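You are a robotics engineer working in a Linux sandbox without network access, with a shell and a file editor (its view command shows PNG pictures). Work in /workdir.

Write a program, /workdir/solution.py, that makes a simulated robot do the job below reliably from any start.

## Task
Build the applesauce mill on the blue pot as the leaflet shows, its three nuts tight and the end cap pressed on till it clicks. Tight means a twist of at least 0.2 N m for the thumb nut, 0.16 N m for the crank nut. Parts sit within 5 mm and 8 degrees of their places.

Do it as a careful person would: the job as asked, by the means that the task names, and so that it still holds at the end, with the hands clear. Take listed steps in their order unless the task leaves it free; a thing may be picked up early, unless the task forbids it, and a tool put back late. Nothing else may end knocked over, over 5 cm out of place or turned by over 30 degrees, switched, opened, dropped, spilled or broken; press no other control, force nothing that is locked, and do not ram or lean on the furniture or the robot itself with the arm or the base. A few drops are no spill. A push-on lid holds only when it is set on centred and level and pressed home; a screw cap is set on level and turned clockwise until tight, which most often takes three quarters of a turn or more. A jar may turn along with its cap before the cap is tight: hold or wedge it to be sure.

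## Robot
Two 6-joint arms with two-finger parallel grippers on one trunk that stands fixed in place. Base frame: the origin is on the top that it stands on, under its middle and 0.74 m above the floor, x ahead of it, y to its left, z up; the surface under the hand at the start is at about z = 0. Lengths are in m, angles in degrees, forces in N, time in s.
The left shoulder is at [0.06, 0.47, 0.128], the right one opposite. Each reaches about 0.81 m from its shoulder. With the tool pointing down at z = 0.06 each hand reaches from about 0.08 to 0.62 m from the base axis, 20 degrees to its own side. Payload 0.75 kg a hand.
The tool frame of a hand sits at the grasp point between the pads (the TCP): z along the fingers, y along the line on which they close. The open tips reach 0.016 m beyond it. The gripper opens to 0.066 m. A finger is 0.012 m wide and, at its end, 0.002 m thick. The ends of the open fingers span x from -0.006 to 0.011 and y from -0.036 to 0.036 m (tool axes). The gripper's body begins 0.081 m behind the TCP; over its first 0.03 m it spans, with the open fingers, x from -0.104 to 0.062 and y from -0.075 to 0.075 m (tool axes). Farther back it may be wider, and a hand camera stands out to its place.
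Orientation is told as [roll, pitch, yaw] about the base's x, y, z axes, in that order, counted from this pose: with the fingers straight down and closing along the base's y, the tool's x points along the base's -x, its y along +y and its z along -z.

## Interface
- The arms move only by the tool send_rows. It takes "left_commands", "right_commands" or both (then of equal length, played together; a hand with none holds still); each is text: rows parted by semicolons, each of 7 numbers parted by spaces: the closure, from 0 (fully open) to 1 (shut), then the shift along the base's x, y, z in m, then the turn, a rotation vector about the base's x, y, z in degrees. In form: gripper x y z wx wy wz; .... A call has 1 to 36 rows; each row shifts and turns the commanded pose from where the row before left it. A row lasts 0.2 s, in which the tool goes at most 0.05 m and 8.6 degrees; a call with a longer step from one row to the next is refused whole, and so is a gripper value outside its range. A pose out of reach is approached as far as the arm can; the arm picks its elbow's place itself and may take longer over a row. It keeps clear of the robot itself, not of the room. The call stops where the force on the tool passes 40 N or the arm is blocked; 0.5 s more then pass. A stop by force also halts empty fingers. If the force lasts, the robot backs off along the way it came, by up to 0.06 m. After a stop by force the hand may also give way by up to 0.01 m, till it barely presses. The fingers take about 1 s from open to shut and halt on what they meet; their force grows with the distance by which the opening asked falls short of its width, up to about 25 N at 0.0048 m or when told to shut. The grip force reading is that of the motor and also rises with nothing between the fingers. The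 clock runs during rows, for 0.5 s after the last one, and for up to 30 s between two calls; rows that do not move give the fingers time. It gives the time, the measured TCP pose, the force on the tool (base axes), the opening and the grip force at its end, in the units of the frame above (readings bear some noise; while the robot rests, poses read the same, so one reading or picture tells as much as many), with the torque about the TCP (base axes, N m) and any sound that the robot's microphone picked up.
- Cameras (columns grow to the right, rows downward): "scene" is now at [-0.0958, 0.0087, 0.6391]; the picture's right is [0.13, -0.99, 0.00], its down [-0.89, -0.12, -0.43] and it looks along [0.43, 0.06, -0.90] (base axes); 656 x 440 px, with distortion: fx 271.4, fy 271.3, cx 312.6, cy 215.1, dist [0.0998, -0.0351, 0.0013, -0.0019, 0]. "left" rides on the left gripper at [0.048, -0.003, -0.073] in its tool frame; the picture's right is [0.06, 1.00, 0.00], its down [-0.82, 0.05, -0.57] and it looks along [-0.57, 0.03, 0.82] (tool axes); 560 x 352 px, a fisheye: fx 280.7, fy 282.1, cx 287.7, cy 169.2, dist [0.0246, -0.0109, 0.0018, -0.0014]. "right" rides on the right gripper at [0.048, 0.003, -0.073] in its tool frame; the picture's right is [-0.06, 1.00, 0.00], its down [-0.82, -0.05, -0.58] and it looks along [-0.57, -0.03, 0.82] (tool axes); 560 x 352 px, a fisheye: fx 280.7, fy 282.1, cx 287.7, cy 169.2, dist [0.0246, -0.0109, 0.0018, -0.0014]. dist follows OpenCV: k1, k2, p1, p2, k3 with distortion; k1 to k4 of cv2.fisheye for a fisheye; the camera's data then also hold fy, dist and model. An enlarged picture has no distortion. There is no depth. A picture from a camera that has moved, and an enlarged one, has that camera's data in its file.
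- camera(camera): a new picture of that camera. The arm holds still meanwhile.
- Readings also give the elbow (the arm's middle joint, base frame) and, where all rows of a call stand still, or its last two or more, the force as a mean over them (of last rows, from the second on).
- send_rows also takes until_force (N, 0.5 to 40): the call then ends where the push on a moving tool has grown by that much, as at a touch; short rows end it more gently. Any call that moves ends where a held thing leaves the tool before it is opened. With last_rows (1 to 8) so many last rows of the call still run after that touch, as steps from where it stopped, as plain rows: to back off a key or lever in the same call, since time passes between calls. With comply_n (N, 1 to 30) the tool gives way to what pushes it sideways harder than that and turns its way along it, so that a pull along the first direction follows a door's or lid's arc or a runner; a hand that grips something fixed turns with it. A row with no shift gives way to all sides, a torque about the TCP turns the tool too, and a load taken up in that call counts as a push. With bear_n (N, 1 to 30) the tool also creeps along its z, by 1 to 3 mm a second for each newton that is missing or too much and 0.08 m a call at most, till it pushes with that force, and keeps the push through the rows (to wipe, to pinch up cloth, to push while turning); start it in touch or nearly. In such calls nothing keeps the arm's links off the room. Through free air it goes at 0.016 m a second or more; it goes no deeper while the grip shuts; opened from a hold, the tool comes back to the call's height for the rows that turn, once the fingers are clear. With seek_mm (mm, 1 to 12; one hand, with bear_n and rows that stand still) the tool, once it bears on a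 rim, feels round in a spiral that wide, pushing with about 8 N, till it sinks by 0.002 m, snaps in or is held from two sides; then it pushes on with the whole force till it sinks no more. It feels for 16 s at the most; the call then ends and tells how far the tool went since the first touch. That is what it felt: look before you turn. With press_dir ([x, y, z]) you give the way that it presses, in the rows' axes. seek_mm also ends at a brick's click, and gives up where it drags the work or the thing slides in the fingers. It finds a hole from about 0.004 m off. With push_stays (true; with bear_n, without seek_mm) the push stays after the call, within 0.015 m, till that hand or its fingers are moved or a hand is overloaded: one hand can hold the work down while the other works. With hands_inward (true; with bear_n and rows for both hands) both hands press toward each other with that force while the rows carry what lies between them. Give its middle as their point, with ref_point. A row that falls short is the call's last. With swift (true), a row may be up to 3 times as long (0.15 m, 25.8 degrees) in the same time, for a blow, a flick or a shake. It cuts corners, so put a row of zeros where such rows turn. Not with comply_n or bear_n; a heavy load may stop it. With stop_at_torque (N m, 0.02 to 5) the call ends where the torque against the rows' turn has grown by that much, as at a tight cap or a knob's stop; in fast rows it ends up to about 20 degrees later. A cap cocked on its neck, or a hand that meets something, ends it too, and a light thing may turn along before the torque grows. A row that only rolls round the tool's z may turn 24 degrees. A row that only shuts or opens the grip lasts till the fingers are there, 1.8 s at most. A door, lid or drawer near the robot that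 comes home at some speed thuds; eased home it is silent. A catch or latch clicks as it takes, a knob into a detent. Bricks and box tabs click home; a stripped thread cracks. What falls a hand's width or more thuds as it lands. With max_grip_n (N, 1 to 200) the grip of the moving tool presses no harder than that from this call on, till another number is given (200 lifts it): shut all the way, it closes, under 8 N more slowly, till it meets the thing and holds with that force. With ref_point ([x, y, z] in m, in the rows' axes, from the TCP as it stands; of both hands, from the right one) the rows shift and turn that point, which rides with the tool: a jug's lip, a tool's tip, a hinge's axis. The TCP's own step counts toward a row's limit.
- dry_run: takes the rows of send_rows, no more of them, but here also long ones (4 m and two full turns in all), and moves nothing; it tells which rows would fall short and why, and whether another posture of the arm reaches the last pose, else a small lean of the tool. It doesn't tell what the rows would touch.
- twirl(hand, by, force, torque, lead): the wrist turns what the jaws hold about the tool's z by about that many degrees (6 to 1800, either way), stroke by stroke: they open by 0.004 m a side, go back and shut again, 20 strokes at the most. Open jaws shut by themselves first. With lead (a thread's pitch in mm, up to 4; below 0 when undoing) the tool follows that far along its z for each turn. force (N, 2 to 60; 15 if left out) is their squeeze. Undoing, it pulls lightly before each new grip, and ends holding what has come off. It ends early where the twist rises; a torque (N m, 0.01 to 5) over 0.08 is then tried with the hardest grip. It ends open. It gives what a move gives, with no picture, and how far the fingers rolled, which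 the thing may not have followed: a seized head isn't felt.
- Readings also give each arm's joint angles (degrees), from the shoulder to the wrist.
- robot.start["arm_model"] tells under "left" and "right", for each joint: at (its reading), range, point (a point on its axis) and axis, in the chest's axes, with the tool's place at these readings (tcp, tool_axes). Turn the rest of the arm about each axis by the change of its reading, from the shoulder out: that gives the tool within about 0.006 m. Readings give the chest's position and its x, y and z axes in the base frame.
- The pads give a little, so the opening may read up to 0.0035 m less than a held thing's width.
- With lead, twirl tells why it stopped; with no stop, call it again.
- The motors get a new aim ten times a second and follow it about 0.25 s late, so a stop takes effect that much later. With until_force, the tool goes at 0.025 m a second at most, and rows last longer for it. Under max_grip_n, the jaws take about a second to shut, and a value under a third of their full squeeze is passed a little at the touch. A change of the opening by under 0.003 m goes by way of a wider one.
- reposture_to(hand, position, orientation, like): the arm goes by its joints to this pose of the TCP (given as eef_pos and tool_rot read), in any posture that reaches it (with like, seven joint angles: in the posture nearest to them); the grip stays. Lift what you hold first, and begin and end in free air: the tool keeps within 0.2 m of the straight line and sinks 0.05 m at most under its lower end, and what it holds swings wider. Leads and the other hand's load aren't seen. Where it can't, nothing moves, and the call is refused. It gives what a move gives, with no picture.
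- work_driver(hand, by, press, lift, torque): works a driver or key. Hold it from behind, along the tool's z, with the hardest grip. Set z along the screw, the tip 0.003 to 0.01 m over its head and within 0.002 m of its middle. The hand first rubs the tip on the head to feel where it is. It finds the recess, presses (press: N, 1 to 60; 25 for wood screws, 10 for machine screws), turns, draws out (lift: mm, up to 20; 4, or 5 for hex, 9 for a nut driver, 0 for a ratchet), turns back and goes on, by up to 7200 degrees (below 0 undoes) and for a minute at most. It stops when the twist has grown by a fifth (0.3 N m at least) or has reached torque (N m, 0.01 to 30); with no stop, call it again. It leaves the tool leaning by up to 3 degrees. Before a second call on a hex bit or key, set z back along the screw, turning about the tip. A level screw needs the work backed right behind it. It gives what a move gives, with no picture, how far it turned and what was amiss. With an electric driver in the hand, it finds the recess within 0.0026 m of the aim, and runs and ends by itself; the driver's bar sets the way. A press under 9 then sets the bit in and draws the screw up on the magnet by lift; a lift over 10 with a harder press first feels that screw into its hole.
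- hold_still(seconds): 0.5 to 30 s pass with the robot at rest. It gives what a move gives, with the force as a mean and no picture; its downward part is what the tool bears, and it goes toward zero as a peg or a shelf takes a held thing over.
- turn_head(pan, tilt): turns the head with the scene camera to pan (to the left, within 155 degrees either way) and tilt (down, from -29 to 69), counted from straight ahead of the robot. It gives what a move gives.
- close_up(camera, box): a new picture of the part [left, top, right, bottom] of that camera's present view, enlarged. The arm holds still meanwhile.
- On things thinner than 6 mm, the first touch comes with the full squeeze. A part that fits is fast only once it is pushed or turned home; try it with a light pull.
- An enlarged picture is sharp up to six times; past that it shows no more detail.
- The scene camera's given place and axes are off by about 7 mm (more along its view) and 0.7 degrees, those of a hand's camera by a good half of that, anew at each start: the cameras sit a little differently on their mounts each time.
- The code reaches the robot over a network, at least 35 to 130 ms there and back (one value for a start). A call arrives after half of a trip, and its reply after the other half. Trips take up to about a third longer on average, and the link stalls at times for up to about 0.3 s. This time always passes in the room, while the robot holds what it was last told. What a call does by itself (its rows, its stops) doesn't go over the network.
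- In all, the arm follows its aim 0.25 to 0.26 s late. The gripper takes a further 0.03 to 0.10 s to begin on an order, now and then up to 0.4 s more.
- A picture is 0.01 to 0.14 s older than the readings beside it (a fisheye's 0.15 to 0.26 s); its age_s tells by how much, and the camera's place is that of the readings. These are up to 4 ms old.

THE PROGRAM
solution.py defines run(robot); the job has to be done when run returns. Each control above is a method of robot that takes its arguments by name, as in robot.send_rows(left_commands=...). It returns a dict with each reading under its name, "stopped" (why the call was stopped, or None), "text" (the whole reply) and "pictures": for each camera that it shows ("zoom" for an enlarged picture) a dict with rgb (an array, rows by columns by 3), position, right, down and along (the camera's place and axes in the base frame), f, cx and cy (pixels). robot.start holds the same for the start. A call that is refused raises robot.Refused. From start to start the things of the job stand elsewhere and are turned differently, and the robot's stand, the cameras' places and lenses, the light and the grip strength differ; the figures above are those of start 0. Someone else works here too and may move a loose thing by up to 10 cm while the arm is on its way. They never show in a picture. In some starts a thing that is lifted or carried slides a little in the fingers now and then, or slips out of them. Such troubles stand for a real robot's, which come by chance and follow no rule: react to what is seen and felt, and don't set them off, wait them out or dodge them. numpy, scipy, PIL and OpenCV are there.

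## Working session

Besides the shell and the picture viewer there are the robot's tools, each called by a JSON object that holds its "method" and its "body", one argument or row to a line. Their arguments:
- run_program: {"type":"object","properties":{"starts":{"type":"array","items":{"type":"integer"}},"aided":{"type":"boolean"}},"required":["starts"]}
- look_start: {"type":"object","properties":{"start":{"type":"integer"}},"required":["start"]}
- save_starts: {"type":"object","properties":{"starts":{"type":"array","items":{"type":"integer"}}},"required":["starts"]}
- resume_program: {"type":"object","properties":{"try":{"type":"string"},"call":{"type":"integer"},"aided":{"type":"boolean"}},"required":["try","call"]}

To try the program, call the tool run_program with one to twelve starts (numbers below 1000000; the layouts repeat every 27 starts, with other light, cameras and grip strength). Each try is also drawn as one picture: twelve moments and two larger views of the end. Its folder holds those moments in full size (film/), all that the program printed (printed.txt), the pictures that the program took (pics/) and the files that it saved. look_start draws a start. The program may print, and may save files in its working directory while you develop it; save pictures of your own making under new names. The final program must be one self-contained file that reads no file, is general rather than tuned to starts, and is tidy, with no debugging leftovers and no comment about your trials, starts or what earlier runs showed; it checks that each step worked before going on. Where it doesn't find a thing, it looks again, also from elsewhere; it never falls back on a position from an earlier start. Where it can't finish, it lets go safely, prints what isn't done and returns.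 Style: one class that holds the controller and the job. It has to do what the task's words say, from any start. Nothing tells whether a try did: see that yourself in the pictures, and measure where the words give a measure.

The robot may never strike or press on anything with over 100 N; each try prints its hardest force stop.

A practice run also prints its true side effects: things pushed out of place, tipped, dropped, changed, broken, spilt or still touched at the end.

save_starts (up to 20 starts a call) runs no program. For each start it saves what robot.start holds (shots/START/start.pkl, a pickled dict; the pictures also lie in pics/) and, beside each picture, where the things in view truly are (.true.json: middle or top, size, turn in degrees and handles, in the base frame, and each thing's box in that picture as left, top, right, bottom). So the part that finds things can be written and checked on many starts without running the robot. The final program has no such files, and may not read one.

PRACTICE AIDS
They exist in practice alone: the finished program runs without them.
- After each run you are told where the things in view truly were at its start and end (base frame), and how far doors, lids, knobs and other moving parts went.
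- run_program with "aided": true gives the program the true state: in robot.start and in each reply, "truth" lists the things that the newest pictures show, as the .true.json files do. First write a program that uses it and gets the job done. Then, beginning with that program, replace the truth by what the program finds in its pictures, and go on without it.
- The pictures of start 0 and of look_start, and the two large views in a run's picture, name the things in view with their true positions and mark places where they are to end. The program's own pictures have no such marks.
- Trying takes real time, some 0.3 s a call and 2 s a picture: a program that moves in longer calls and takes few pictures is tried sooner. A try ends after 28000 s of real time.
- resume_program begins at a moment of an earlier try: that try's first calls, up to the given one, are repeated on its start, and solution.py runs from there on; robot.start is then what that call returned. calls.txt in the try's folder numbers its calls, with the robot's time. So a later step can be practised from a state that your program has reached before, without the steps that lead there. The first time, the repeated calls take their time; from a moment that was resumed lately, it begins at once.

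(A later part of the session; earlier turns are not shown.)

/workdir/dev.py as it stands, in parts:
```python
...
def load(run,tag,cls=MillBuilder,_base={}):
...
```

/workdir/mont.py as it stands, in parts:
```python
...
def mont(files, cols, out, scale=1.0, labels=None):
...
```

```bash
cd /workdir && cat src/40_plan.py src/60_job.py
```

```text
    # ---- Planning ----

    @staticmethod
    def skin(shape, gap):
        """Points all over a shape's surface."""
        points = []
        for kind, corners, centre in shape:
            if kind == 'lathe':
                for a, b in zip(corners, np.roll(corners, -1, 0)):
                    for r, z in np.linspace(a, b, int(norm(b - a) / gap) + 2):
                        angles = np.linspace(0, 2 * np.pi, int(2 * np.pi * r / gap) + 6)
                        points.append(centre + np.c_[r * np.cos(angles), r * np.sin(angles), z + 0 * angles])
            elif kind == 'hull':
                for triangle in corners[ConvexHull(corners).simplices]:
                    count = int(norm(np.ptp(triangle, axis=0)) / gap) + 1
                    i, j = np.tril_indices(count + 1)
                    points.append(np.c_[count - i, i - j, j] @ triangle / count)
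        points = np.vstack(points)
        return points[np.unique(np.round(points / gap * 1.5), axis=0, return_index=True)[1]]

    def cells(self, points):
        return tuple(np.clip(np.round((points[:, :2] - self.MAP_CORNER) / self.CELL), 0, np.subtract(self.MAP, 1))
                     .astype(int).T)

    def held(self, hand):
        return [name for name in self.things() if hand in self.chain(name)]

    def relief(self, but=()):
        """Height maps of what stands on the table: as it is, and swollen by ever wider margins."""
        heights = np.full(self.MAP, -1, np.float32)
        places = np.moveaxis(np.indices(self.MAP), 0, 2) * self.CELL + self.MAP_CORNER
        heights[norm(places, axis=2) < 0.056] = 0.08
        heights[(places[..., 0] < 0.01) & (abs(places[..., 1]) < 0.03)] = 0.7
        for shoulder in self.shoulder.values():
            distance = norm(places - shoulder[:2], axis=2)
            heights[distance < 0.085], heights[distance < 0.065] = 0.02, 0.15
        for name in self.things():
            if name not in (*but, *self.held('left'), *self.held('right')):
                points = moved(self.where(name), self.skins[name])
                np.maximum.at(heights, self.cells(points), points[:, 2].astype(np.float32))
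        return np.array([cv2.dilate(heights, cv2.getStructuringElement(cv2.MORPH_ELLIPSE, (2 * n + 1,) * 2))
                         + 0.7 * n * self.CELL for n in (0, 1, 2, 4, 7)])

    def crowding(self, hand, posture, opening, relief, load=None):
        """A cost for how near the arm comes to anything; infinite where it would touch."""
        _, elbow, wrist, tool = self.links(hand, posture)
        finger = self.finger + (0, opening / 2, 0)
        forearm = np.linspace(elbow[:3, 3], wrist[:3, 3], 25) - (0, 0, 0.04)
        bulk = np.vstack([moved(tool, self.body), forearm])
        points = np.vstack([bulk, *[moved(tool, p) for p in (finger, finger * (1, -1, 1), load) if p is not None]])
        cells = self.cells(points)
        near = (relief[:, cells[0], cells[1]] > points[:, 2]).sum(1)
        if near[0] or bulk[:, 2].min() < 0.008:
            return np.inf
        return near ** 0.3 @ (0, 6, 3, 1, 0.3) + 300 * max(0, (self.unknown[cells] - points[:, 2]).max())

    def strain(self, hand, tool, opening, rise, relief):
        """A cost for working at a pose and rising from it; infinite where that can't be done."""
        postures = np.array([self.posture(hand, shift(z=z) @ tool) for z in (0, rise)])
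        room = self.joint_room(postures - np.degrees(self.errors[hand + ' arm'][:6])).min(0)
        if room.min() < 0:
            return np.inf
        return (np.exp(-room / 6).sum() * 6 + abs(postures[0, [3, 5]]) @ (0.03, 0.02)
                + self.crowding(hand, postures[0], opening, relief))

    def tool_at(self, point, azimuth, tilt=0.0, side=0.0):
        """The tool with its pads at a point; its camera looks toward the azimuth, and its fingers tilt that way."""
        return pose((0, 0, azimuth), point) @ pose((side, 0, 0)) @ pose((0, -tilt, 0)) @ self.DOWN @ shift(*-self.PAD)

    def grasps(self, name, tilts):
        """The ways to hold a part: each with a cost and the tool's pose in the part's frame."""
        for tilt, (rank, z) in itertools.product(tilts, enumerate(self.PARTS[name].pads)):
            cost = (tilt / 15) ** 2 + 2 * rank
            z = MM * max(z, 5 + 0.03 * abs(tilt))
            if name == 'collar':
                for a, way in itertools.product(range(0, 360, 15), (90, -90)):
                    yield cost, spin(a) @ self.tool_at((0.068, 0, z), way, tilt)
            elif name == 'bowl':
                for a, half, way in itertools.product(range(30, 151, 15), (0, 180), (1, -1)):
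                    yield cost, spin(a + half) @ self.tool_at((0.0665, 0, z), 90 * way, tilt, 21 * way)
            elif name in ('bar', 'crank'):
                for (order, x), a in itertools.product(enumerate((0, -15, 15) if name == 'bar' else (26, 34)), (0, 180)):
                    yield cost + 4 * bool(order), self.tool_at((x * MM, 0, z), a, tilt)
            else:
                for a in range(0, 360, 15):
                    grasp = self.tool_at((0, 0, z), a, tilt)
                    yield cost, grasp @ shift(self.PAD[0]) if 'nut' in name and not tilt else grasp

    def gap(self, name):
        """The opening with which the fingers go over a part."""
        return (self.PARTS[name].width + (24 if name == 'bowl' else 14)) * MM

    def options(self, hand, name, places, rise, tilts, relief):
        """For each grasp, the cost of the best of these places for the part, and that place."""
        known, result = {}, []
        for cost, grasp in self.grasps(name, tilts):
            strains = []
            for place in places:
                key = ((place @ grasp).round(4) + 0).tobytes()
                if key not in known:
                    known[key] = self.strain(hand, place @ grasp, self.gap(name), rise, relief)
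                strains.append(known[key])
            result.append((cost + min(strains), grasp, places[np.argmin(strains)]))
        return result

    def best_move(self, hand, name, starts, ends, rise, tilts):
        """The cheapest way for a hand to take a part from one place to another: cost, hand, grasp and the end."""
        relief = self.relief(but=[name])
        picks = self.options(hand, name, starts, 0.03, tilts, relief)
        puts = self.options(hand, name, ends, rise, tilts, relief) if min(p[0] for p in picks) < np.inf else picks
        return min(((a[0] + b[0], hand, *b[1:]) for a, b in zip(picks, puts)), key=lambda move: move[0])

    def raised(self, hand, tool, height=0.0, inward=0.0):
        """The tool at that height at least, drawn toward the shoulder by that much, or more if the reach demands."""
        result = shift(z=max(0, height - tool[2, 3])) @ tool
        wrist = result[:3, 3] - self.WRIST * tool[:3, 2] - self.shoulder[hand]
        excess = norm(wrist[:2]) - np.sqrt(max(0.596 ** 2 - wrist[2] ** 2, 0.01))
        return shift(*-unit(wrist[:2]) * max(excess, inward)) @ result

    def route(self, hand, goal):
        """A way up, across and down to a pose, no higher or longer than it takes to clear everything well."""
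        relief, start = self.relief(), self.where(hand)
        load = np.vstack([np.zeros((0, 3)), *[moved(self.where(n, hand), self.skins[n][::5]) for n in self.held(hand)]])

        def crowding(tool):
            return self.crowding(hand, self.posture(hand, tool), self.opening[hand], relief, load)

        level = [(z, z, 0, 0, 0.5) for z in np.arange(min(start[2, 3], goal[2, 3], 0.3), 0.35, 0.02)]
        arched = self.random.uniform((0.02, 0.02, 0.1, 0, 0.2), (0.3, 0.3, 0.38, 0.15, 0.8), (150, 5))
        least, best = np.inf, None
        for tried, (first, last, top, inward, share) in enumerate([*level, *arched]):
            a, c = self.posture(hand, self.raised(hand, start, first)), self.posture(hand, self.raised(hand, goal, last))
            b = self.posture(hand, self.raised(hand, self.links(hand, a + share * (c - a))[3], top, inward))
            across = [self.links(hand, posture)[3] for posture in (a, *self.sweep(a, b), *self.sweep(b, c))]
            up, down = self.line(start, across[0], 0.03), self.line(across[-1], goal, 0.025)
            length, worst = 0.3 * len(up + across + down), 0
            for tool in self.random.permutation(across):
                worst = max(worst, crowding(tool))
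                if length + worst >= least:
                    break
            if length + worst < least and all(crowding(tool) < np.inf for tool in up + down[:-1]):
                least, best, clear = length + worst, up + across[1:] + down, worst < 3
            if best is not None and clear and tried >= len(level) - 1:
                break
        if best is None:
            raise Mishap(f'the {hand} hand finds no free way')
        return best

    @staticmethod
    def sweep(a, b):
        return list(np.linspace(a, b, int(abs((b - a) / (4.5, 5, 6, 8, 8, 8)).max()) + 2)[1:])

    @staticmethod
    def line(a, b, length):
        """Poses along the straight way from a to b, in steps of that length at most."""
        step = step_between(a, b)
        count = int(np.ceil(max(norm(step[:3]) / length, norm(step[3:]) / 6) - 0.01))
        return [stepped(a, step * (i + 1) / count) for i in range(count)]

    # ---- Handling ----

    def travel(self, hand, goal):
        self.follow(hand, self.route(hand, goal), rest=4)

    def park(self, hand):
        side = np.sign(self.shoulder[hand][1])
        goal = self.tool_at(self.shoulder[hand] + (0.2, 0.12 * side, 0.13), 31 * side)
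        if norm(step_between(self.where(hand), goal)[:3]) > 0.05:
            self.travel(hand, goal)

    def use(self, hand):
        self.park(self.HANDS[hand == 'left'])

    def open_to(self, hand, opening):
        self.closure[hand] = max(0.0, 1 - opening / self.WIDEST)

    def learn_mount(self, hand):
        """The fingers show how the camera sits on the hand."""
        corners = list(itertools.product((-0.025, 0.025), (-0.042, 0.042), (0, 0.02)))
        return self.look(hand + ' camera', [hand], moved(self.where(hand), corners))[hand]

    def settle(self, hand, goal, tolerance, tries=3):
        for _ in range(tries):
            if norm(step_between(self.where(hand), goal)[:3] * (1, 1, 0.7)) < tolerance:
                break
            self.follow(hand, self.line(self.where(hand), goal, 0.01), rest=1)

    def near(self, name, distance):
        """The thing and the things round it, the large ones first."""
        names = [n for n in self.things() if norm((self.where(n) - self.where(name))[:2, 3]) < distance]
        return sorted(names, key=lambda n: -len(self.skins[n]))

    def pick(self, hand, name, grasp):
        camera = hand + ' camera'
        self.use(hand)
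        self.open_to(hand, self.WIDEST)
        clear = self.skins[name][:, 2].max() if name not in ('bowl', 'crank') else self.PARTS[name].pads[0] * MM * 1.5
        clear += 0.012 - moved(grasp, self.PAD)[2]
        self.travel(hand, self.raised(hand, shift(z=clear + 0.01) @ self.where(name) @ grasp @ shift(z=-0.05), 0))
        if not self.look(camera, self.near(name, 0.12), self.around(name, 0.04))[name]:
            raise RuntimeError(f'the {name} is not where it was')
        self.open_to(hand, self.gap(name))
        self.follow(hand, self.line(self.where(hand), shift(z=clear) @ self.where(name) @ grasp, 0.015), rest=3)
        if not self.look(camera, [name], self.around(name))[name]:
            raise RuntimeError(f'the {name} is not where it was')
        self.settle(hand, shift(z=clear - 0.003) @ self.where(name) @ grasp, 0.003, 2)
        self.settle(hand, shift(z=0.002) @ self.where(name) @ grasp, 0.001, 1)
        self.settle(hand, self.where(name) @ grasp, 0.001)
        self.closure[hand] = 1.0
        self.send(hand, [])
        self.attach(name, hand)
        self.loosen(name, spread((0.7, 1.5, 0.7), (2, 2, 2 if self.PARTS[name].period else 0)), grasp @ shift(*self.PAD))
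        self.follow(hand, self.line(self.where(hand), shift(z=0.028) @ self.where(hand), 0.007), rest=3)
        if not self.look(camera, [name], self.around(name))[name]:
            raise RuntimeError(f'the {name} is not in the fingers')

    def release(self, hand, name, parent):
        self.open_to(hand, self.gap(name))
        self.attach(name, parent)
        self.send(hand, [], rest=1)
        self.follow(hand, self.line(self.where(hand), self.raised(hand, shift(z=0.04) @ self.where(hand), 0), 0.01), rest=3)

    def mill(self):
        return [name for name in ('pot', *self.PARTS) if name in self.local and 'pot' in self.chain(name)]

    def unsettle(self):
        """Work on the mill shifts its parts within their play."""
        for name in self.mill():
            turn = {'pot': 0.5, 'bowl': 1, 'spindle': 5, 'paddle': 3, 'bar': 0.3, 'crank': 3}.get(name, 0.1)
            tilt = 1 if name == 'spindle' else 0.2
            if name == 'pot':
                self.loosen(name, spread((0.7, 0.7, 0), (0, 0, turn)))
            else:
                self.add_frame(name, self.parent[name], self.local[name], spread((0.5, 0.5, 0.3), (tilt, tilt, turn)))

    def carrying(self, hand, name, seat, height):
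        """The tool's pose that puts the held part at a height in mm over a seat on its base."""
        return self.where(self.PARTS[name].base) @ seat @ shift(z=height * MM) @ self.where(hand, name)

    def offset(self, name, seat):
        """Where the part is, counted from its seat: three lengths in mm and three angles."""
        return step_between(seat, self.where(name, self.PARTS[name].base)) / (MM, MM, MM, 1, 1, 1)

    def watch(self, hand, name, margin):
        if self.parent[name] == hand:
            self.loosen(name, self.leeway(name) * 0.003)
        names = [n for n in self.mill() if n != name]
        return self.look(hand + ' camera', [*names, name], self.around(name, margin))

    def line_up(self, hand, name, seat):
        entry = self.PARTS[name].entry
        self.travel(hand, self.raised(hand, self.carrying(hand, name, seat, entry + 25), 0))
        self.watch(hand, name, 0.07)
        self.follow(hand, self.line(self.where(hand), self.carrying(hand, name, seat, entry + 10), 0.008))
        self.watch(hand, name, 0.025)
        for height in (7, 5, 3.5, 2.5, 2):
            self.follow(hand, [self.carrying(hand, name, seat, entry + height)], rest=1)
            if height < 6 and norm(self.offset(name, seat)[:2]) < 0.5:
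                break

    def sink(self, hand, name, seat, end=0.0):
        """Lowers the part toward a height over its seat; tells whether it got there."""
        while True:
            height = self.offset(name, seat)[2]
            goal = max(height - 8, end - 3)
            self.follow(hand, self.line(self.where(hand), self.carrying(hand, name, seat, goal), 0.004), False, rest=1)
            now = self.offset(name, seat)[2]
            if now < end + 1 or now > height - 1.5:
                return now < end + 2

    def insert(self, hand, name, seat):
        self.line_up(hand, name, seat)
        self.sink(hand, name, seat)
        self.unsettle()
        self.watch(hand, name, 0.04)

    def seats(self, name):
        """The poses on its base that a part may take."""
        part = self.PARTS[name]
        seat = shift(*np.multiply(part.seat, MM))
        if name == 'bowl':
            radial = bearing(self.where('pot')[:3, 3] - self.shoulder['left'])
            seat = seat @ spin(radial + 90 - bearing(self.where('collar')[:, 0]))
        step = 15 if not part.period or name == 'spindle' else 90 if part.base == 'spindle' else 180
        return [seat @ spin(a) for a in range(0, 360, step)]

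    def relay_spot(self, name):
        """A free place on the table that both hands reach, and the part's turn there."""
        relief, best = self.relief(but=[name]), []
        free = cv2.distanceTransform((relief[0] < 0).astype(np.uint8), cv2.DIST_L2, 5) * self.CELL
        tall = cv2.distanceTransform((relief[0] < 0.06).astype(np.uint8), cv2.DIST_L2, 5) * self.CELL
        for x, y, a in itertools.product(np.arange(0.08, 0.45, 0.015), np.arange(-0.2, 0.2, 0.015),
                                         range(0, self.PARTS[name].period or 1, 30)):
            place = pose((0, 0, a), (x, y, 0))
            cells = self.cells(moved(place, self.skins[name][::9]))
            reach = {hand: norm((place[:3, 3] - self.shoulder[hand])[:2]) for hand in self.HANDS}
            if free[cells].min() > 0.012:
                best.append((min(free[cells].min(), 0.04) + 0.3 * min(tall[self.cells(place[None, :3, 3])][0], 0.1)
                             - max(0, reach['left'] - 0.55) - 0.3 * max(0, reach['right'] - 0.55), len(best), place))
        return [place for _, _, place in sorted(best, reverse=True)]

    def set_down(self, hand, name, place):
        self.travel(hand, shift(z=0.02) @ place @ self.where(hand, name))
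        self.look(hand + ' camera', [name], self.around(name))
        for z in (0.006, -0.003):
            goal = shift(z=z) @ place @ self.where(hand, name)
            self.follow(hand, self.line(self.where(hand), goal, 0.005), z > 0, rest=1)
        self.release(hand, name, None)
        T = self.where(name)
        self.add_frame(name, None, pose((0, 0, bearing(T[:, 0])), (*T[:2, 3], 0)), spread((2, 2, 0.2), (0.3, 0.3, 2)))

    def fetch(self, name):
        """Gets the part into the hand that is to fit it; gives that hand and the seat."""
        part, tilts = self.PARTS[name], (0, 15, 30, 45, 60, -15, -30)
        for relayed in (False, True):
            ends = [self.where(part.base) @ seat for seat in self.seats(name)]
            hands = self.HANDS if name in ('collar', 'bowl', 'spindle') else ['left']
            cost, hand, grasp, end = min((self.best_move(h, name, [self.where(name)], ends, (part.entry + 12) * MM,
                                                         (0,) if 'nut' in name else tilts) for h in hands), key=lambda m: m[0])
            if cost < np.inf and (relayed or len(hands) == 2 or 180 - lean(grasp) < 20):
                seat = inv(self.where(part.base)) @ end
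                self.pick(hand, name, grasp)
                return hand, seat
            moves = []
            for place in self.relay_spot(name)[:40:4]:
                places = [place @ spin(a) for a in range(0, 360, part.period or 15)]
                onward = self.best_move('left', name, [place], ends, (part.entry + 12) * MM, (0,) if 'nut' in name else (0, 15))[0]
                moves += [(m[0] + onward, *m[1:]) for m in
                          (self.best_move(h, name, [self.where(name)], places, 0.03, tilts) for h in self.HANDS)]
            cost, hand, grasp, place = min(moves, key=lambda m: m[0])
            if cost == np.inf:
                break
            self.pick(hand, name, grasp)
            self.set_down(hand, name, place)
        raise RuntimeError(f'no hand can bring the {name} to the mill')

    def add_part(self, name):
        hand, seat = self.fetch(name)
        self.insert(hand, name, seat)
        self.finish(hand, name, seat)

    def finish(self, hand, name, seat):
        self.release(hand, name, self.PARTS[name].base)
        self.loosen(name, spread(1, 1.5))
        self.watch(hand, name, 0.04)
        self.park(hand)
        self.look('scene camera', self.mill(), self.around(name, 0.05))
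```

```bash
cd /workdir && cat dev.py solution.py ov.py lg.sh mont.py t_plan.py
```

```text
import sys,pickle,time,os; sys.path.insert(0,'/workdir')
from mill import *
np.set_printoptions(precision=2,suppress=True,linewidth=200)
NAMES={'enamel pot':'pot','pot collar':'collar','mill bowl':'bowl','sieve disc':'sieve','spindle':'spindle','spindle holder':'holder','sweep paddle':'paddle','spring':'spring','thrust washer':'washer','bridge bar':'bar','bearing bush':'bush','crank':'crank','wooden grip':'grip','thumb nut':'first thumb nut','crank nut':'crank nut','end cap':'cap'}
def truth_poses(truth):
    out={}
    for t in truth:
        n=NAMES.get(t['name'])
        if not n: continue
        if n in out: n='second thumb nut'
        T=shift(*t['centre'][:2],t['foot_top_z'][0])@spin(t['yaw'])
        out[n]=T@shift(-.0301) if n=='crank' else T
    return out
def overlay(m,pic,founds,label=''):
    im=cv2.cvtColor(np.clip(pic['rgb']*min(3,235/np.percentile(pic['rgb'],99)),0,255).astype(np.uint8),cv2.COLOR_RGB2BGR)
    for i,(n,f) in enumerate(founds):
        if f is None: continue
        for p,s in zip(f['pixels'],f['support']):
            cv2.circle(im,(int(round(p[0]*8)),int(round(p[1]*8))),6,(0,255,0) if s>.4 else (255,0,255),-1,cv2.LINE_AA,3)
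        t='%s q%.2f s%.1f'%(n,f['quality'],f['surprise'])
        cv2.putText(im,t,(4,34+16*i),0,.5,(0,0,0),3); cv2.putText(im,t,(4,34+16*i),0,.5,(0,255,255),1)
    cv2.putText(im,label,(4,16),0,.5,(0,0,0),3); cv2.putText(im,label,(4,16),0,.5,(255,255,255),1)
    return im

class Counted:
    def __init__(self,robot,owner,n=0): self._r=robot; self._o=owner; self.n=n; self.start=robot.start; self.Refused=robot.Refused; self.truth={}; self.t=0; self.wall={}
    def __getattr__(self,k):
        f=getattr(self._r,k)
        def g(**kw):
            t=time.time(); r=f(**kw); self.n+=1; self.wall[k]=self.wall.get(k,0)+time.time()-t
            if r.get('truth'): self.truth=r['truth']
            self.t=r.get('time_s',self.t)
            if k not in('camera','close_up'):
                extra=[l for l in r['text'].split('\n') if l and not l.startswith(('left_','right_','time_s','chest','head pan','truth','left joints allow','right joints allow'))]
                extra=[l for l in extra if not l.startswith(('Done','All '))or len(l)>40]
                if r['stopped'] or extra: self._o.log('   TEXT',k,r['stopped'],extra)
            return r
        return g
KEEP='parent local slot errors cov lens shoulder read aim droop closure opening given_mount unknown'.split()
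class Dev(MillBuilder):
    def __init__(self,robot,state=None):
        self.f=open('log.txt','w',buffering=1); self.pic=None; os.makedirs('ov',exist_ok=True); os.makedirs('st',exist_ok=True); self.t0=time.time(); self.watching=None; self.ctx={}
        if state:
            st=pickle.load(open('/workdir/runs/'+state,'rb'))
            class R: start=pickle.load(open('/workdir/shots/0/start.pkl','rb'))
            super().__init__(R); self.robot=Counted(robot,self,st.pop('n')); self.__dict__.update(st)
        else: super().__init__(Counted(robot,self))
    def log(self,*a): print('%d %.0f'%(self.robot.n,self.robot.t),*a,file=self.f)
    def state(self,but=()): return dict({k:v for k,v in self.__dict__.items() if k not in ('f','pic','fs','robot','skins','body','finger','t0','random',*but)},n=self.robot.n)
    def save(self,tag,**ctx):
        self.ctx=ctx; pickle.dump(self.state(),open('st/%s.pkl'%tag.replace(' ','_'),'wb')); self.log('SAVE',tag,'wall %.0f'%(time.time()-self.t0))
    def flush(self):
        if self.pic is not None:
            cv2.imwrite('ov/%04d.jpg'%self.pic['n'],overlay(self,self.pic,self.fs,'%d %s'%(self.pic['n'],self.pic['camera'])))
            self.log(' PIC',self.pic['n'],self.pic['camera'][:5],'; '.join('%s q%.2f s%.1f n%d'%(n,f['quality'],f['surprise'],len(f['pixels'])) for n,f in self.fs if f))
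        self.pic=None
    def take(self,camera,points=None):
        self.flush(); self.pic=super().take(camera,points); self.fs=[]
        if self.pic:
            self.pic['n']=self.robot.n
            pickle.dump(dict(self.state(('lens','unknown')),pic={k:(cv2.imencode('.jpg',v,[1,97])[1] if k=='rgb' else v) for k,v in self.pic.items() if k!='smooth'}),open('st/p%04d.pkl'%self.robot.n,'wb'))
        return self.pic
    def fit(self,*a,**k):
        f=super().fit(*a,**k); self.tried=getattr(self,'tried',[])[-3:]+[f]; return f
    def learn(self,name,within,information,pull):
        self.used=next((f for f in getattr(self,'tried',[]) if f and f['information'] is information),None); super().learn(name,within,information,pull)
    def measure(self,pic,name):
        self.tried=[]; self.used=None; r=super().measure(pic,name); f=self.used or (self.tried or [None])[0]
        self.fs.append((name+('' if r else '!')+('*' if self.used and f is not self.tried[0] else ''),f)); self.tried=[]; self.used=None; return r
    def look(self,*a,**k):
        r=super().look(*a,**k); self.flush(); self.off(); return r
    def off(self,*a):
        if self.watching: self.log('    off',self.offset(*self.watching),*a)
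    def follow(self,hand,tools,*a,**k):
        r=super().follow(hand,tools,*a,**k)
        if tools: self.log('  mv',hand[0],len(tools),'err',(step_between(tools[-1],self.where(hand))[:3]*1e3).round(1),'lead',self.lead(hand).round(1),'F',r[hand+'_ft_force'],'op',r[hand+'_opening'],*(['off',self.offset(*self.watching).round(1)] if self.watching else []))
        return r
    def show_truth(self,names):
        for t in self.robot.truth:
            n=NAMES.get(t['name'])
            if n in names or (n and 'thumb' in n and 'second thumb nut' in names): self.log('TRUE',n,t['centre'],'yaw',t['yaw'],'tilt',t['tilt'],t['foot_top_z'],'| est',(self.where(n)[:3,3]*1e3).round(1),'yaw %.1f tilt %.1f'%(bearing(self.where(n)[:,0]),lean(self.where(n))))
    def pick(self,hand,name,grasp):
        self.log('PICK',name,hand,'tilt %.0f'%(180-lean(grasp))); super().pick(hand,name,grasp)
        self.log('HELD',name,step_between(inv(grasp),self.where(name,hand))*[1e3,1e3,1e3,1,1,1],self.opening[hand])
    def line_up(self,hand,name,seat):
        self.save('held '+name,hand=hand,name=name,seat=seat); self.watching=(name,seat); return super().line_up(hand,name,seat)
    def add_part(self,name):
        self.save('before '+name); super().add_part(name)
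    def finish(self,hand,name,seat):
        super().finish(hand,name,seat); self.show_truth(self.mill()); self.watching=None
    def aided_start(self):
        import json
        for h in self.HANDS: self.learn_mount(h)
        for h in self.HANDS: self.park(h)
        self.note(self.robot.turn_head(pan=4,tilt=57)); p=self.take('scene camera')
        self.add_frame('scene camera',None,self.given_pose(p),spread((6,6,10),.7))
        TP=truth_poses(self.robot.truth); TP['holder']=TP['spindle']@shift(z=-.005)
        from t_plan import LF
        S=int(os.getcwd().split('start')[-1].split('_')[0])
        for n,T in TP.items(): self.add_frame(n,None,T,spread((4,4,.2),(.3,.3,3 if n not in self.PARTS or self.PARTS[n].period else .1)))
        self.add_frame('leaflet',None,shift(*LF[S%27]),spread((15,15,.2),(.3,.3,1)))
        for n in ('pot','collar','bowl','bar','leaflet'): self.look('scene camera',self.near(n,.15),self.around(n,.03))

def load(run,tag,cls=MillBuilder,_base={}):
    import glob
    st=pickle.load(open(glob.glob('/workdir/runs/%s*/st/%s.pkl'%(run,tag if isinstance(tag,str) else 'p%04d'%tag))[0],'rb'))
    if not _base:
        class R: start=pickle.load(open('/workdir/shots/0/start.pkl','rb'))
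        _base.update(MillBuilder(R).__dict__)
    m=cls.__new__(cls); m.__dict__.update(_base); m.__dict__.update(st)
    if 'pic' in st:
        m.pic['rgb']=cv2.imdecode(m.pic['rgb'],1); m.pic['smooth']=cv2.GaussianBlur(m.pic['rgb'].astype(np.float32),(0,0),.8)
    return m
import sys; sys.path.insert(0,'/workdir')
from dev import *
def run(robot):
    m=Dev(robot); m.aided_start()
    S=int(os.getcwd().split('start')[-1])
    if S==14:
        h='left'; out=[]
        for r,tilt,az in [(r,t,a) for r in (.11,.14,.17) for t,a in ((0,0),(0,90),(0,160),(-15,0),(15,160),(-30,0),(30,160),(45,160),(30,120))]:
            c=m.shoulder[h]*(1,1,0)+r*np.array([np.cos(-1.3),np.sin(-1.3),0])+(0,0,.005)
            G=m.tool_at(c,np.degrees(-1.3)+az,tilt); a=m.aim[h]; mid=m.posture(h,shift(.02,-.09,.06)@G)
            T=[m.links(h,q)[3] for q in np.linspace(a,mid,8)]+m.line(m.links(h,mid)[3],G,.011)
            t=time.time()
            rr=m.robot.dry_run(left_commands=';'.join(' '.join('%.5f'%v for v in (.4,*step_between(x,y))) for x,y in zip(T,T[1:])))
            out.append((r,tilt,az,T,rr['text'],time.time()-t))
        pickle.dump(out,open('dry.pkl','wb')); return
    for n in ('bowl','pot','collar','paddle','spindle','crank','cap','bush','spring','grip','sieve','first thumb nut','bar'):
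        P=moved(m.where(n),m.skins[n]); c=(P.min(0)+P.max(0))/2; size=np.ptp(P,axis=0).max(); relief=m.relief(); opts=[]
        for h in m.HANDS:
          for az in range(0,360,15):
            for d in (.11,.14,.17):
              for z in (.03,.05,.08,.1):
                X=m.tool_at((0,0,0),az,55); C=X@m.local[h+' camera']
                X=shift(*(np.r_[c[:2]-(d+size/2)*np.array([np.cos(np.radians(az)),np.sin(np.radians(az))]),z]-C[:3,3]))@X
                if abs(X[1,3])>.38 or X[0,3]>.48: continue
                s=m.strain(h,X,.066,.03,relief)
                if s<np.inf:
                    line=np.linspace((X@m.local[h+' camera'])[:3,3],c,30); rl=m.relief([n])[1] if not opts else rl
                    opts.append((s+100*abs(z-c[2])+20*d+10*(rl[m.cells(line)]>line[:,2]-.01).sum(),len(opts),h,X))
        if not opts: continue
        _,_,h,X=min(opts); m.use(h); m.travel(h,X); m.send(h,[],rest=3)
        m.look(h+' camera',[n],m.around(n,.008))
import sys,glob
from mont import mont
d=glob.glob('runs/%s*'%sys.argv[1])[0]; fs=sorted(glob.glob(d+'/ov/*.jpg')); sel=[]
for a in sys.argv[2].split(','):
    lo,hi=(a.split('-')*2)[:2]; sel+=[f for f in fs if int(lo)<=int(f[-8:-4])<=int(hi)]
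n=len(sel); cols=int(sys.argv[3]) if len(sys.argv)>3 else min(n,3) if n<=6 else 4 if n<=12 else 6
mont(sel,cols,'v/a.jpg',min(1,1700/656/cols),['']*n)
#!/bin/sh
# lg.sh RUN from to [width]
awk -v a=$2 -v b=$3 '$1>=a && $1<=b' /workdir/runs/$1*/log.txt | grep -v 'None \["[a-z]* joints allow' | sed 's/  */ /g;s/\[ /[/g;s/\. / /g;s/first thumb nut/tn1/g;s/second thumb nut/tn2/g' | cut -c1-${4:-230}
import sys, cv2, numpy as np
def mont(files, cols, out, scale=1.0, labels=None):
    ims=[]
    for i,f in enumerate(files):
        im=cv2.imread(f) if isinstance(f,str) else f.copy()
        im=cv2.resize(im,None,fx=scale,fy=scale,interpolation=cv2.INTER_AREA if scale<1 else cv2.INTER_CUBIC)
        lab=labels[i] if labels else (f if isinstance(f,str) else '')
        cv2.putText(im,lab[-34:],(4,14),0,0.45,(0,0,0),3);cv2.putText(im,lab[-34:],(4,14),0,0.45,(0,255,255),1)
        ims.append(im)
    h=max(i.shape[0] for i in ims);w=max(i.shape[1] for i in ims)
    rows=(len(ims)+cols-1)//cols
    M=np.zeros((rows*h,cols*w,3),np.uint8)
    for k,i in enumerate(ims):
        M[k//cols*h:k//cols*h+i.shape[0],k%cols*w:k%cols*w+i.shape[1]]=i
    cv2.imwrite(out,M)
if __name__=='__main__':
    mont(sys.argv[4:],int(sys.argv[2]),sys.argv[1],float(sys.argv[3]))
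from dev import *
import json
LF={0:(.53,.08),1:(.5,.15),2:(.56,.12),3:(.535,.08),4:(.54,.1),5:(.52,.1),6:(.565,.17),7:(.52,.01),8:(.497,.093),9:(.565,.08),10:(.493,.075),11:(.555,.15),12:(.52,.13),13:(.51,.04),14:(.545,.08),15:(.585,.12),16:(.52,.06),17:(.56,.08),18:(.55,.11),19:(.5,.14),20:(.52,.02),21:(.58,.1),22:(.565,.1),23:(.565,.13),24:(.515,.09),25:(.535,.08),26:(.54,.1)}
def world(S,cls=MillBuilder):
    class R: start=pickle.load(open(f'shots/{S}/start.pkl','rb'))
    m=cls(R); TP=truth_poses(json.load(open(f'shots/{S}/pics/000_scene.true.json'))['things'])
    TP['holder']=TP['spindle']@shift(z=-.005); TP['leaflet']=shift(*LF[S%27])
    for n,T in TP.items(): m.add_frame(n,None,T,spread(1,1))
    return m
if __name__=='__main__':
  for S in map(int,sys.argv[1:]):
    m=world(S); t=time.time(); print(S,end=' ')
    for n,p in m.PARTS.items():
        if n not in m.local: print(n,'MISSING',end=' '); continue
        seat=m.where(p.base)@shift(*np.multiply(p.seat,MM))
        if n=='bowl': seat=pose((0,0,bearing(seat[:3,3]-m.shoulder['left'])+90),seat[:3,3])
        ends=[seat@spin(a) for a in range(0,360,15 if p.period==0 or n=='spindle' else 90 if p.base=='spindle' else 180)]
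        tilts=(0,15,30,45,60,-15,-30)
        d=[m.best_move(h,n,[m.where(n)],ends,p.entry*MM+.012,(0,) if 'nut' in n else tilts) for h in (m.HANDS if n in('collar','spindle','bowl') else ['left'])]
        d=min(d,key=lambda x:x[0])
        s='%s%.0f/t%.0f'%(d[1][0],d[0],180-lean(d[2]))
        if d[0]>70:
            pk=min([(o[0],h,180-lean(o[1])) for h in m.HANDS for o in m.options(h,n,[m.where(n)],.03,tilts,m.relief([n]))])
            pt=min([(o[0],180-lean(o[1])) for o in m.options('left',n,ends,p.entry*MM+.012,(0,) if 'nut' in n else tilts,m.relief([n]))])
            s=('' if d[0]==np.inf else s)+'[%s%.0f/t%.0f>%.0f/t%.0f]'%(pk[1][0],pk[0],pk[2],*pt)
        print(n[:3]+n[-1]+':'+s,end=' ',flush=True)
        m.add_frame(n,None,seat,spread(1,1))
    print('%.0fs'%(time.time()-t))
```

```bash
cd /workdir && ls runs/014_start9/ov && ./lg.sh 014_start9 0 200 200 | grep -v ' mv ' | head -40; python3 - <<'E'
import pickle
d=pickle.load(open('runs/014_start14/dry.pkl','rb'))
for r,t,a,T,txt,tm in d: print(r,t,a,len(T),'%.1f'%tm,txt[:260].replace('\n',' | '))
E
```

```text
0001.jpg
0002.jpg
0006.jpg
0007.jpg
0008.jpg
0009.jpg
0010.jpg
0011.jpg
0014.jpg
0018.jpg
0024.jpg
0028.jpg
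0032.jpg
0035.jpg
0039.jpg
0043.jpg
0047.jpg
0050.jpg
0055.jpg
0058.jpg
0062.jpg
1 0 PIC 1 left left q0.97 s1.4 n242
2 0 PIC 2 right right q0.99 s1.4 n239
6 8 PIC 6 scene 
7 8 PIC 7 scene pot q0.88 s0.8 n836
8 8 PIC 8 scene collar q0.90 s1.7 n617
9 8 PIC 9 scene bowl q0.63 s2.0 n1145
10 8 PIC 10 scene bar q0.97 s0.4 n443; grip q0.82 s0.6 n166; spring q0.71 s0.4 n93
11 8 PIC 11 scene leaflet q0.82 s4.3 n359
14 16 PIC 14 left bowl! q0.35 s2.6 n583
18 29 PIC 18 left pot q0.62 s1.5 n252
24 48 PIC 24 right collar q0.70 s2.1 n546
28 60 PIC 28 right paddle! q0.37 s1.6 n412
32 73 PIC 32 right spindle q0.88 s3.1 n306
35 78 PIC 35 right crank q0.65 s3.7 n650
39 91 PIC 39 left cap q0.63 s1.7 n372
43 103 PIC 43 left bush q0.72 s2.2 n817
47 119 PIC 47 right spring! q0.29 s1.6 n423
50 123 PIC 50 right grip! q0.28 s3.8 n596
55 141 PIC 55 left sieve q0.84 s2.4 n532
58 148 PIC 58 left tn1 q0.65 s1.9 n435
62 160 PIC 62 left bar q0.93 s3.6 n853
0.11 0 0 18 0.3 left hand would fall short: row 15, 16, 17 (row 15: the arm would meet the robot's body; short by 0.004 m and 0.0 degrees; no clear posture reaches the last pose from here)
0.11 0 90 18 0.2 left hand would fall short: row 12, 13, 14, 15, 16, 17 (row 12: the arm would meet the robot's body; short by 0.007 m and 0.0 degrees; no clear posture reaches the last pose from here)
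0.11 0 160 18 0.2 left hand would fall short: row 14, 15, 16, 17 (row 14: the arm would meet the robot's body; short by 0.011 m and 0.0 degrees; no clear posture reaches the last pose from here)
0.11 -15 0 18 0.2 left hand would fall short: row 17 (row 17: the arm would meet the robot's body; short by 0.009 m and 0.0 degrees; no clear posture reaches the last pose from here; it does with the tool turned by [15.0, 26.0, 5.0] degrees about the base axes)
0.11 15 160 18 0.2 left hand would fall short: row 15, 16, 17 (row 15: the arm would meet the robot's body; short by 0.006 m and 0.0 degrees; no clear posture reaches the last pose from here)
0.11 -30 0 18 0.1 every row is in reach
0.11 30 160 18 0.2 left hand would fall short: row 16, 17 (row 16: the arm would meet the robot's body; short by 0.004 m and 0.0 degrees; no clear posture reaches the last pose from here)
0.11 45 160 18 0.2 left hand would fall short: row 17 (row 17: the arm would meet the robot's body; short by 0.009 m and 0.0 degrees; no clear posture reaches the last pose from here; it does with the tool turned by [2.0, 21.0, 21.0] degrees about the base axes)
0.11 30 120 18 0.2 left hand would fall short: row 13, 14, 15, 16, 17 (row 13: the arm would meet the robot's body; short by 0.008 m and 0.0 degrees; no clear posture reaches the last pose from here)
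0.14 0 0 18 0.1 every row is in reach
0.14 0 90 18 0.2 left hand would fall short: row 15, 16, 17 (row 15: the arm would meet the robot's body; short by 0.011 m and 0.0 degrees; no clear posture reaches the last pose from here)
0.14 0 160 18 0.2 left hand would fall short: row 17 (row 17: the arm would meet the robot's body; short by 0.013 m and 0.0 degrees; no clear posture reaches the last pose from here; it does with the tool turned by [11.0, 10.0, 0.0] degrees about the base axes)
0.14 -15 0 18 0.1 every row is in reach
0.14 15 160 18 0.2 every row is in reach
0.14 -30 0 18 0.1 every row is in reach
0.14 30 160 18 0.1 every row is in reach
0.14 45 160 18 0.1 every row is in reach
0.14 30 120 18 0.2 left hand would fall short: row 16, 17 (row 16: the arm would meet the robot's body; short by 0.006 m and 0.0 degrees; no clear posture reaches the last pose from here; it does with the tool turned by [18.0, 18.0, 15.0] degrees about the base axes)
0.17 0 0 18 0.1 every row is in reach
0.17 0 90 18 0.1 every row is in reach
0.17 0 160 18 0.2 every row is in reach
0.17 -15 0 18 0.1 every row is in reach
0.17 15 160 18 0.1 every row is in reach
0.17 -30 0 18 0.1 every row is in reach
0.17 30 160 18 0.1 every row is in reach
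0.17 45 160 18 0.1 every row is in reach
0.17 30 120 18 0.1 every row is in reach
```

View /workdir/start0/pics/000_scene.png

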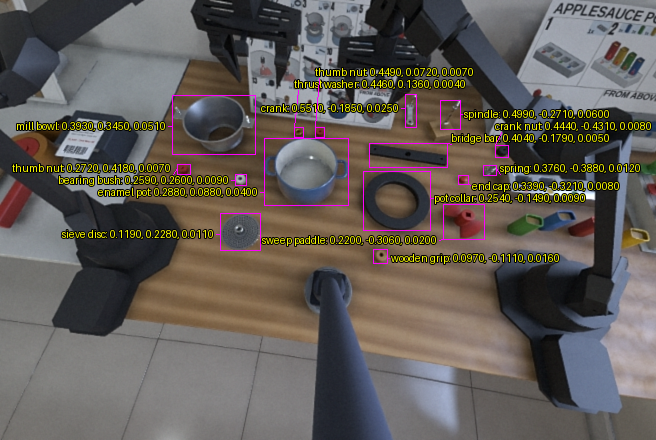

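```bash
cd /workdir && python3 - <<'E'
from dev import *
from mont import mont
ims=[]
for n in (14,18,24,28,32,35,39,43,47,50,55,58):
    m=load('014_start9',n); r=m.pic['rgb']
    ims.append(cv2.cvtColor(np.clip(r*min(3,235/np.percentile(r,99)),0,255).astype(np.uint8),cv2.COLOR_RGB2BGR))
mont(ims,4,'v/b.jpg',.8,['']*12)
E
python3 ov.py 014_start9 14-58 4
```

```text
(no output)
```

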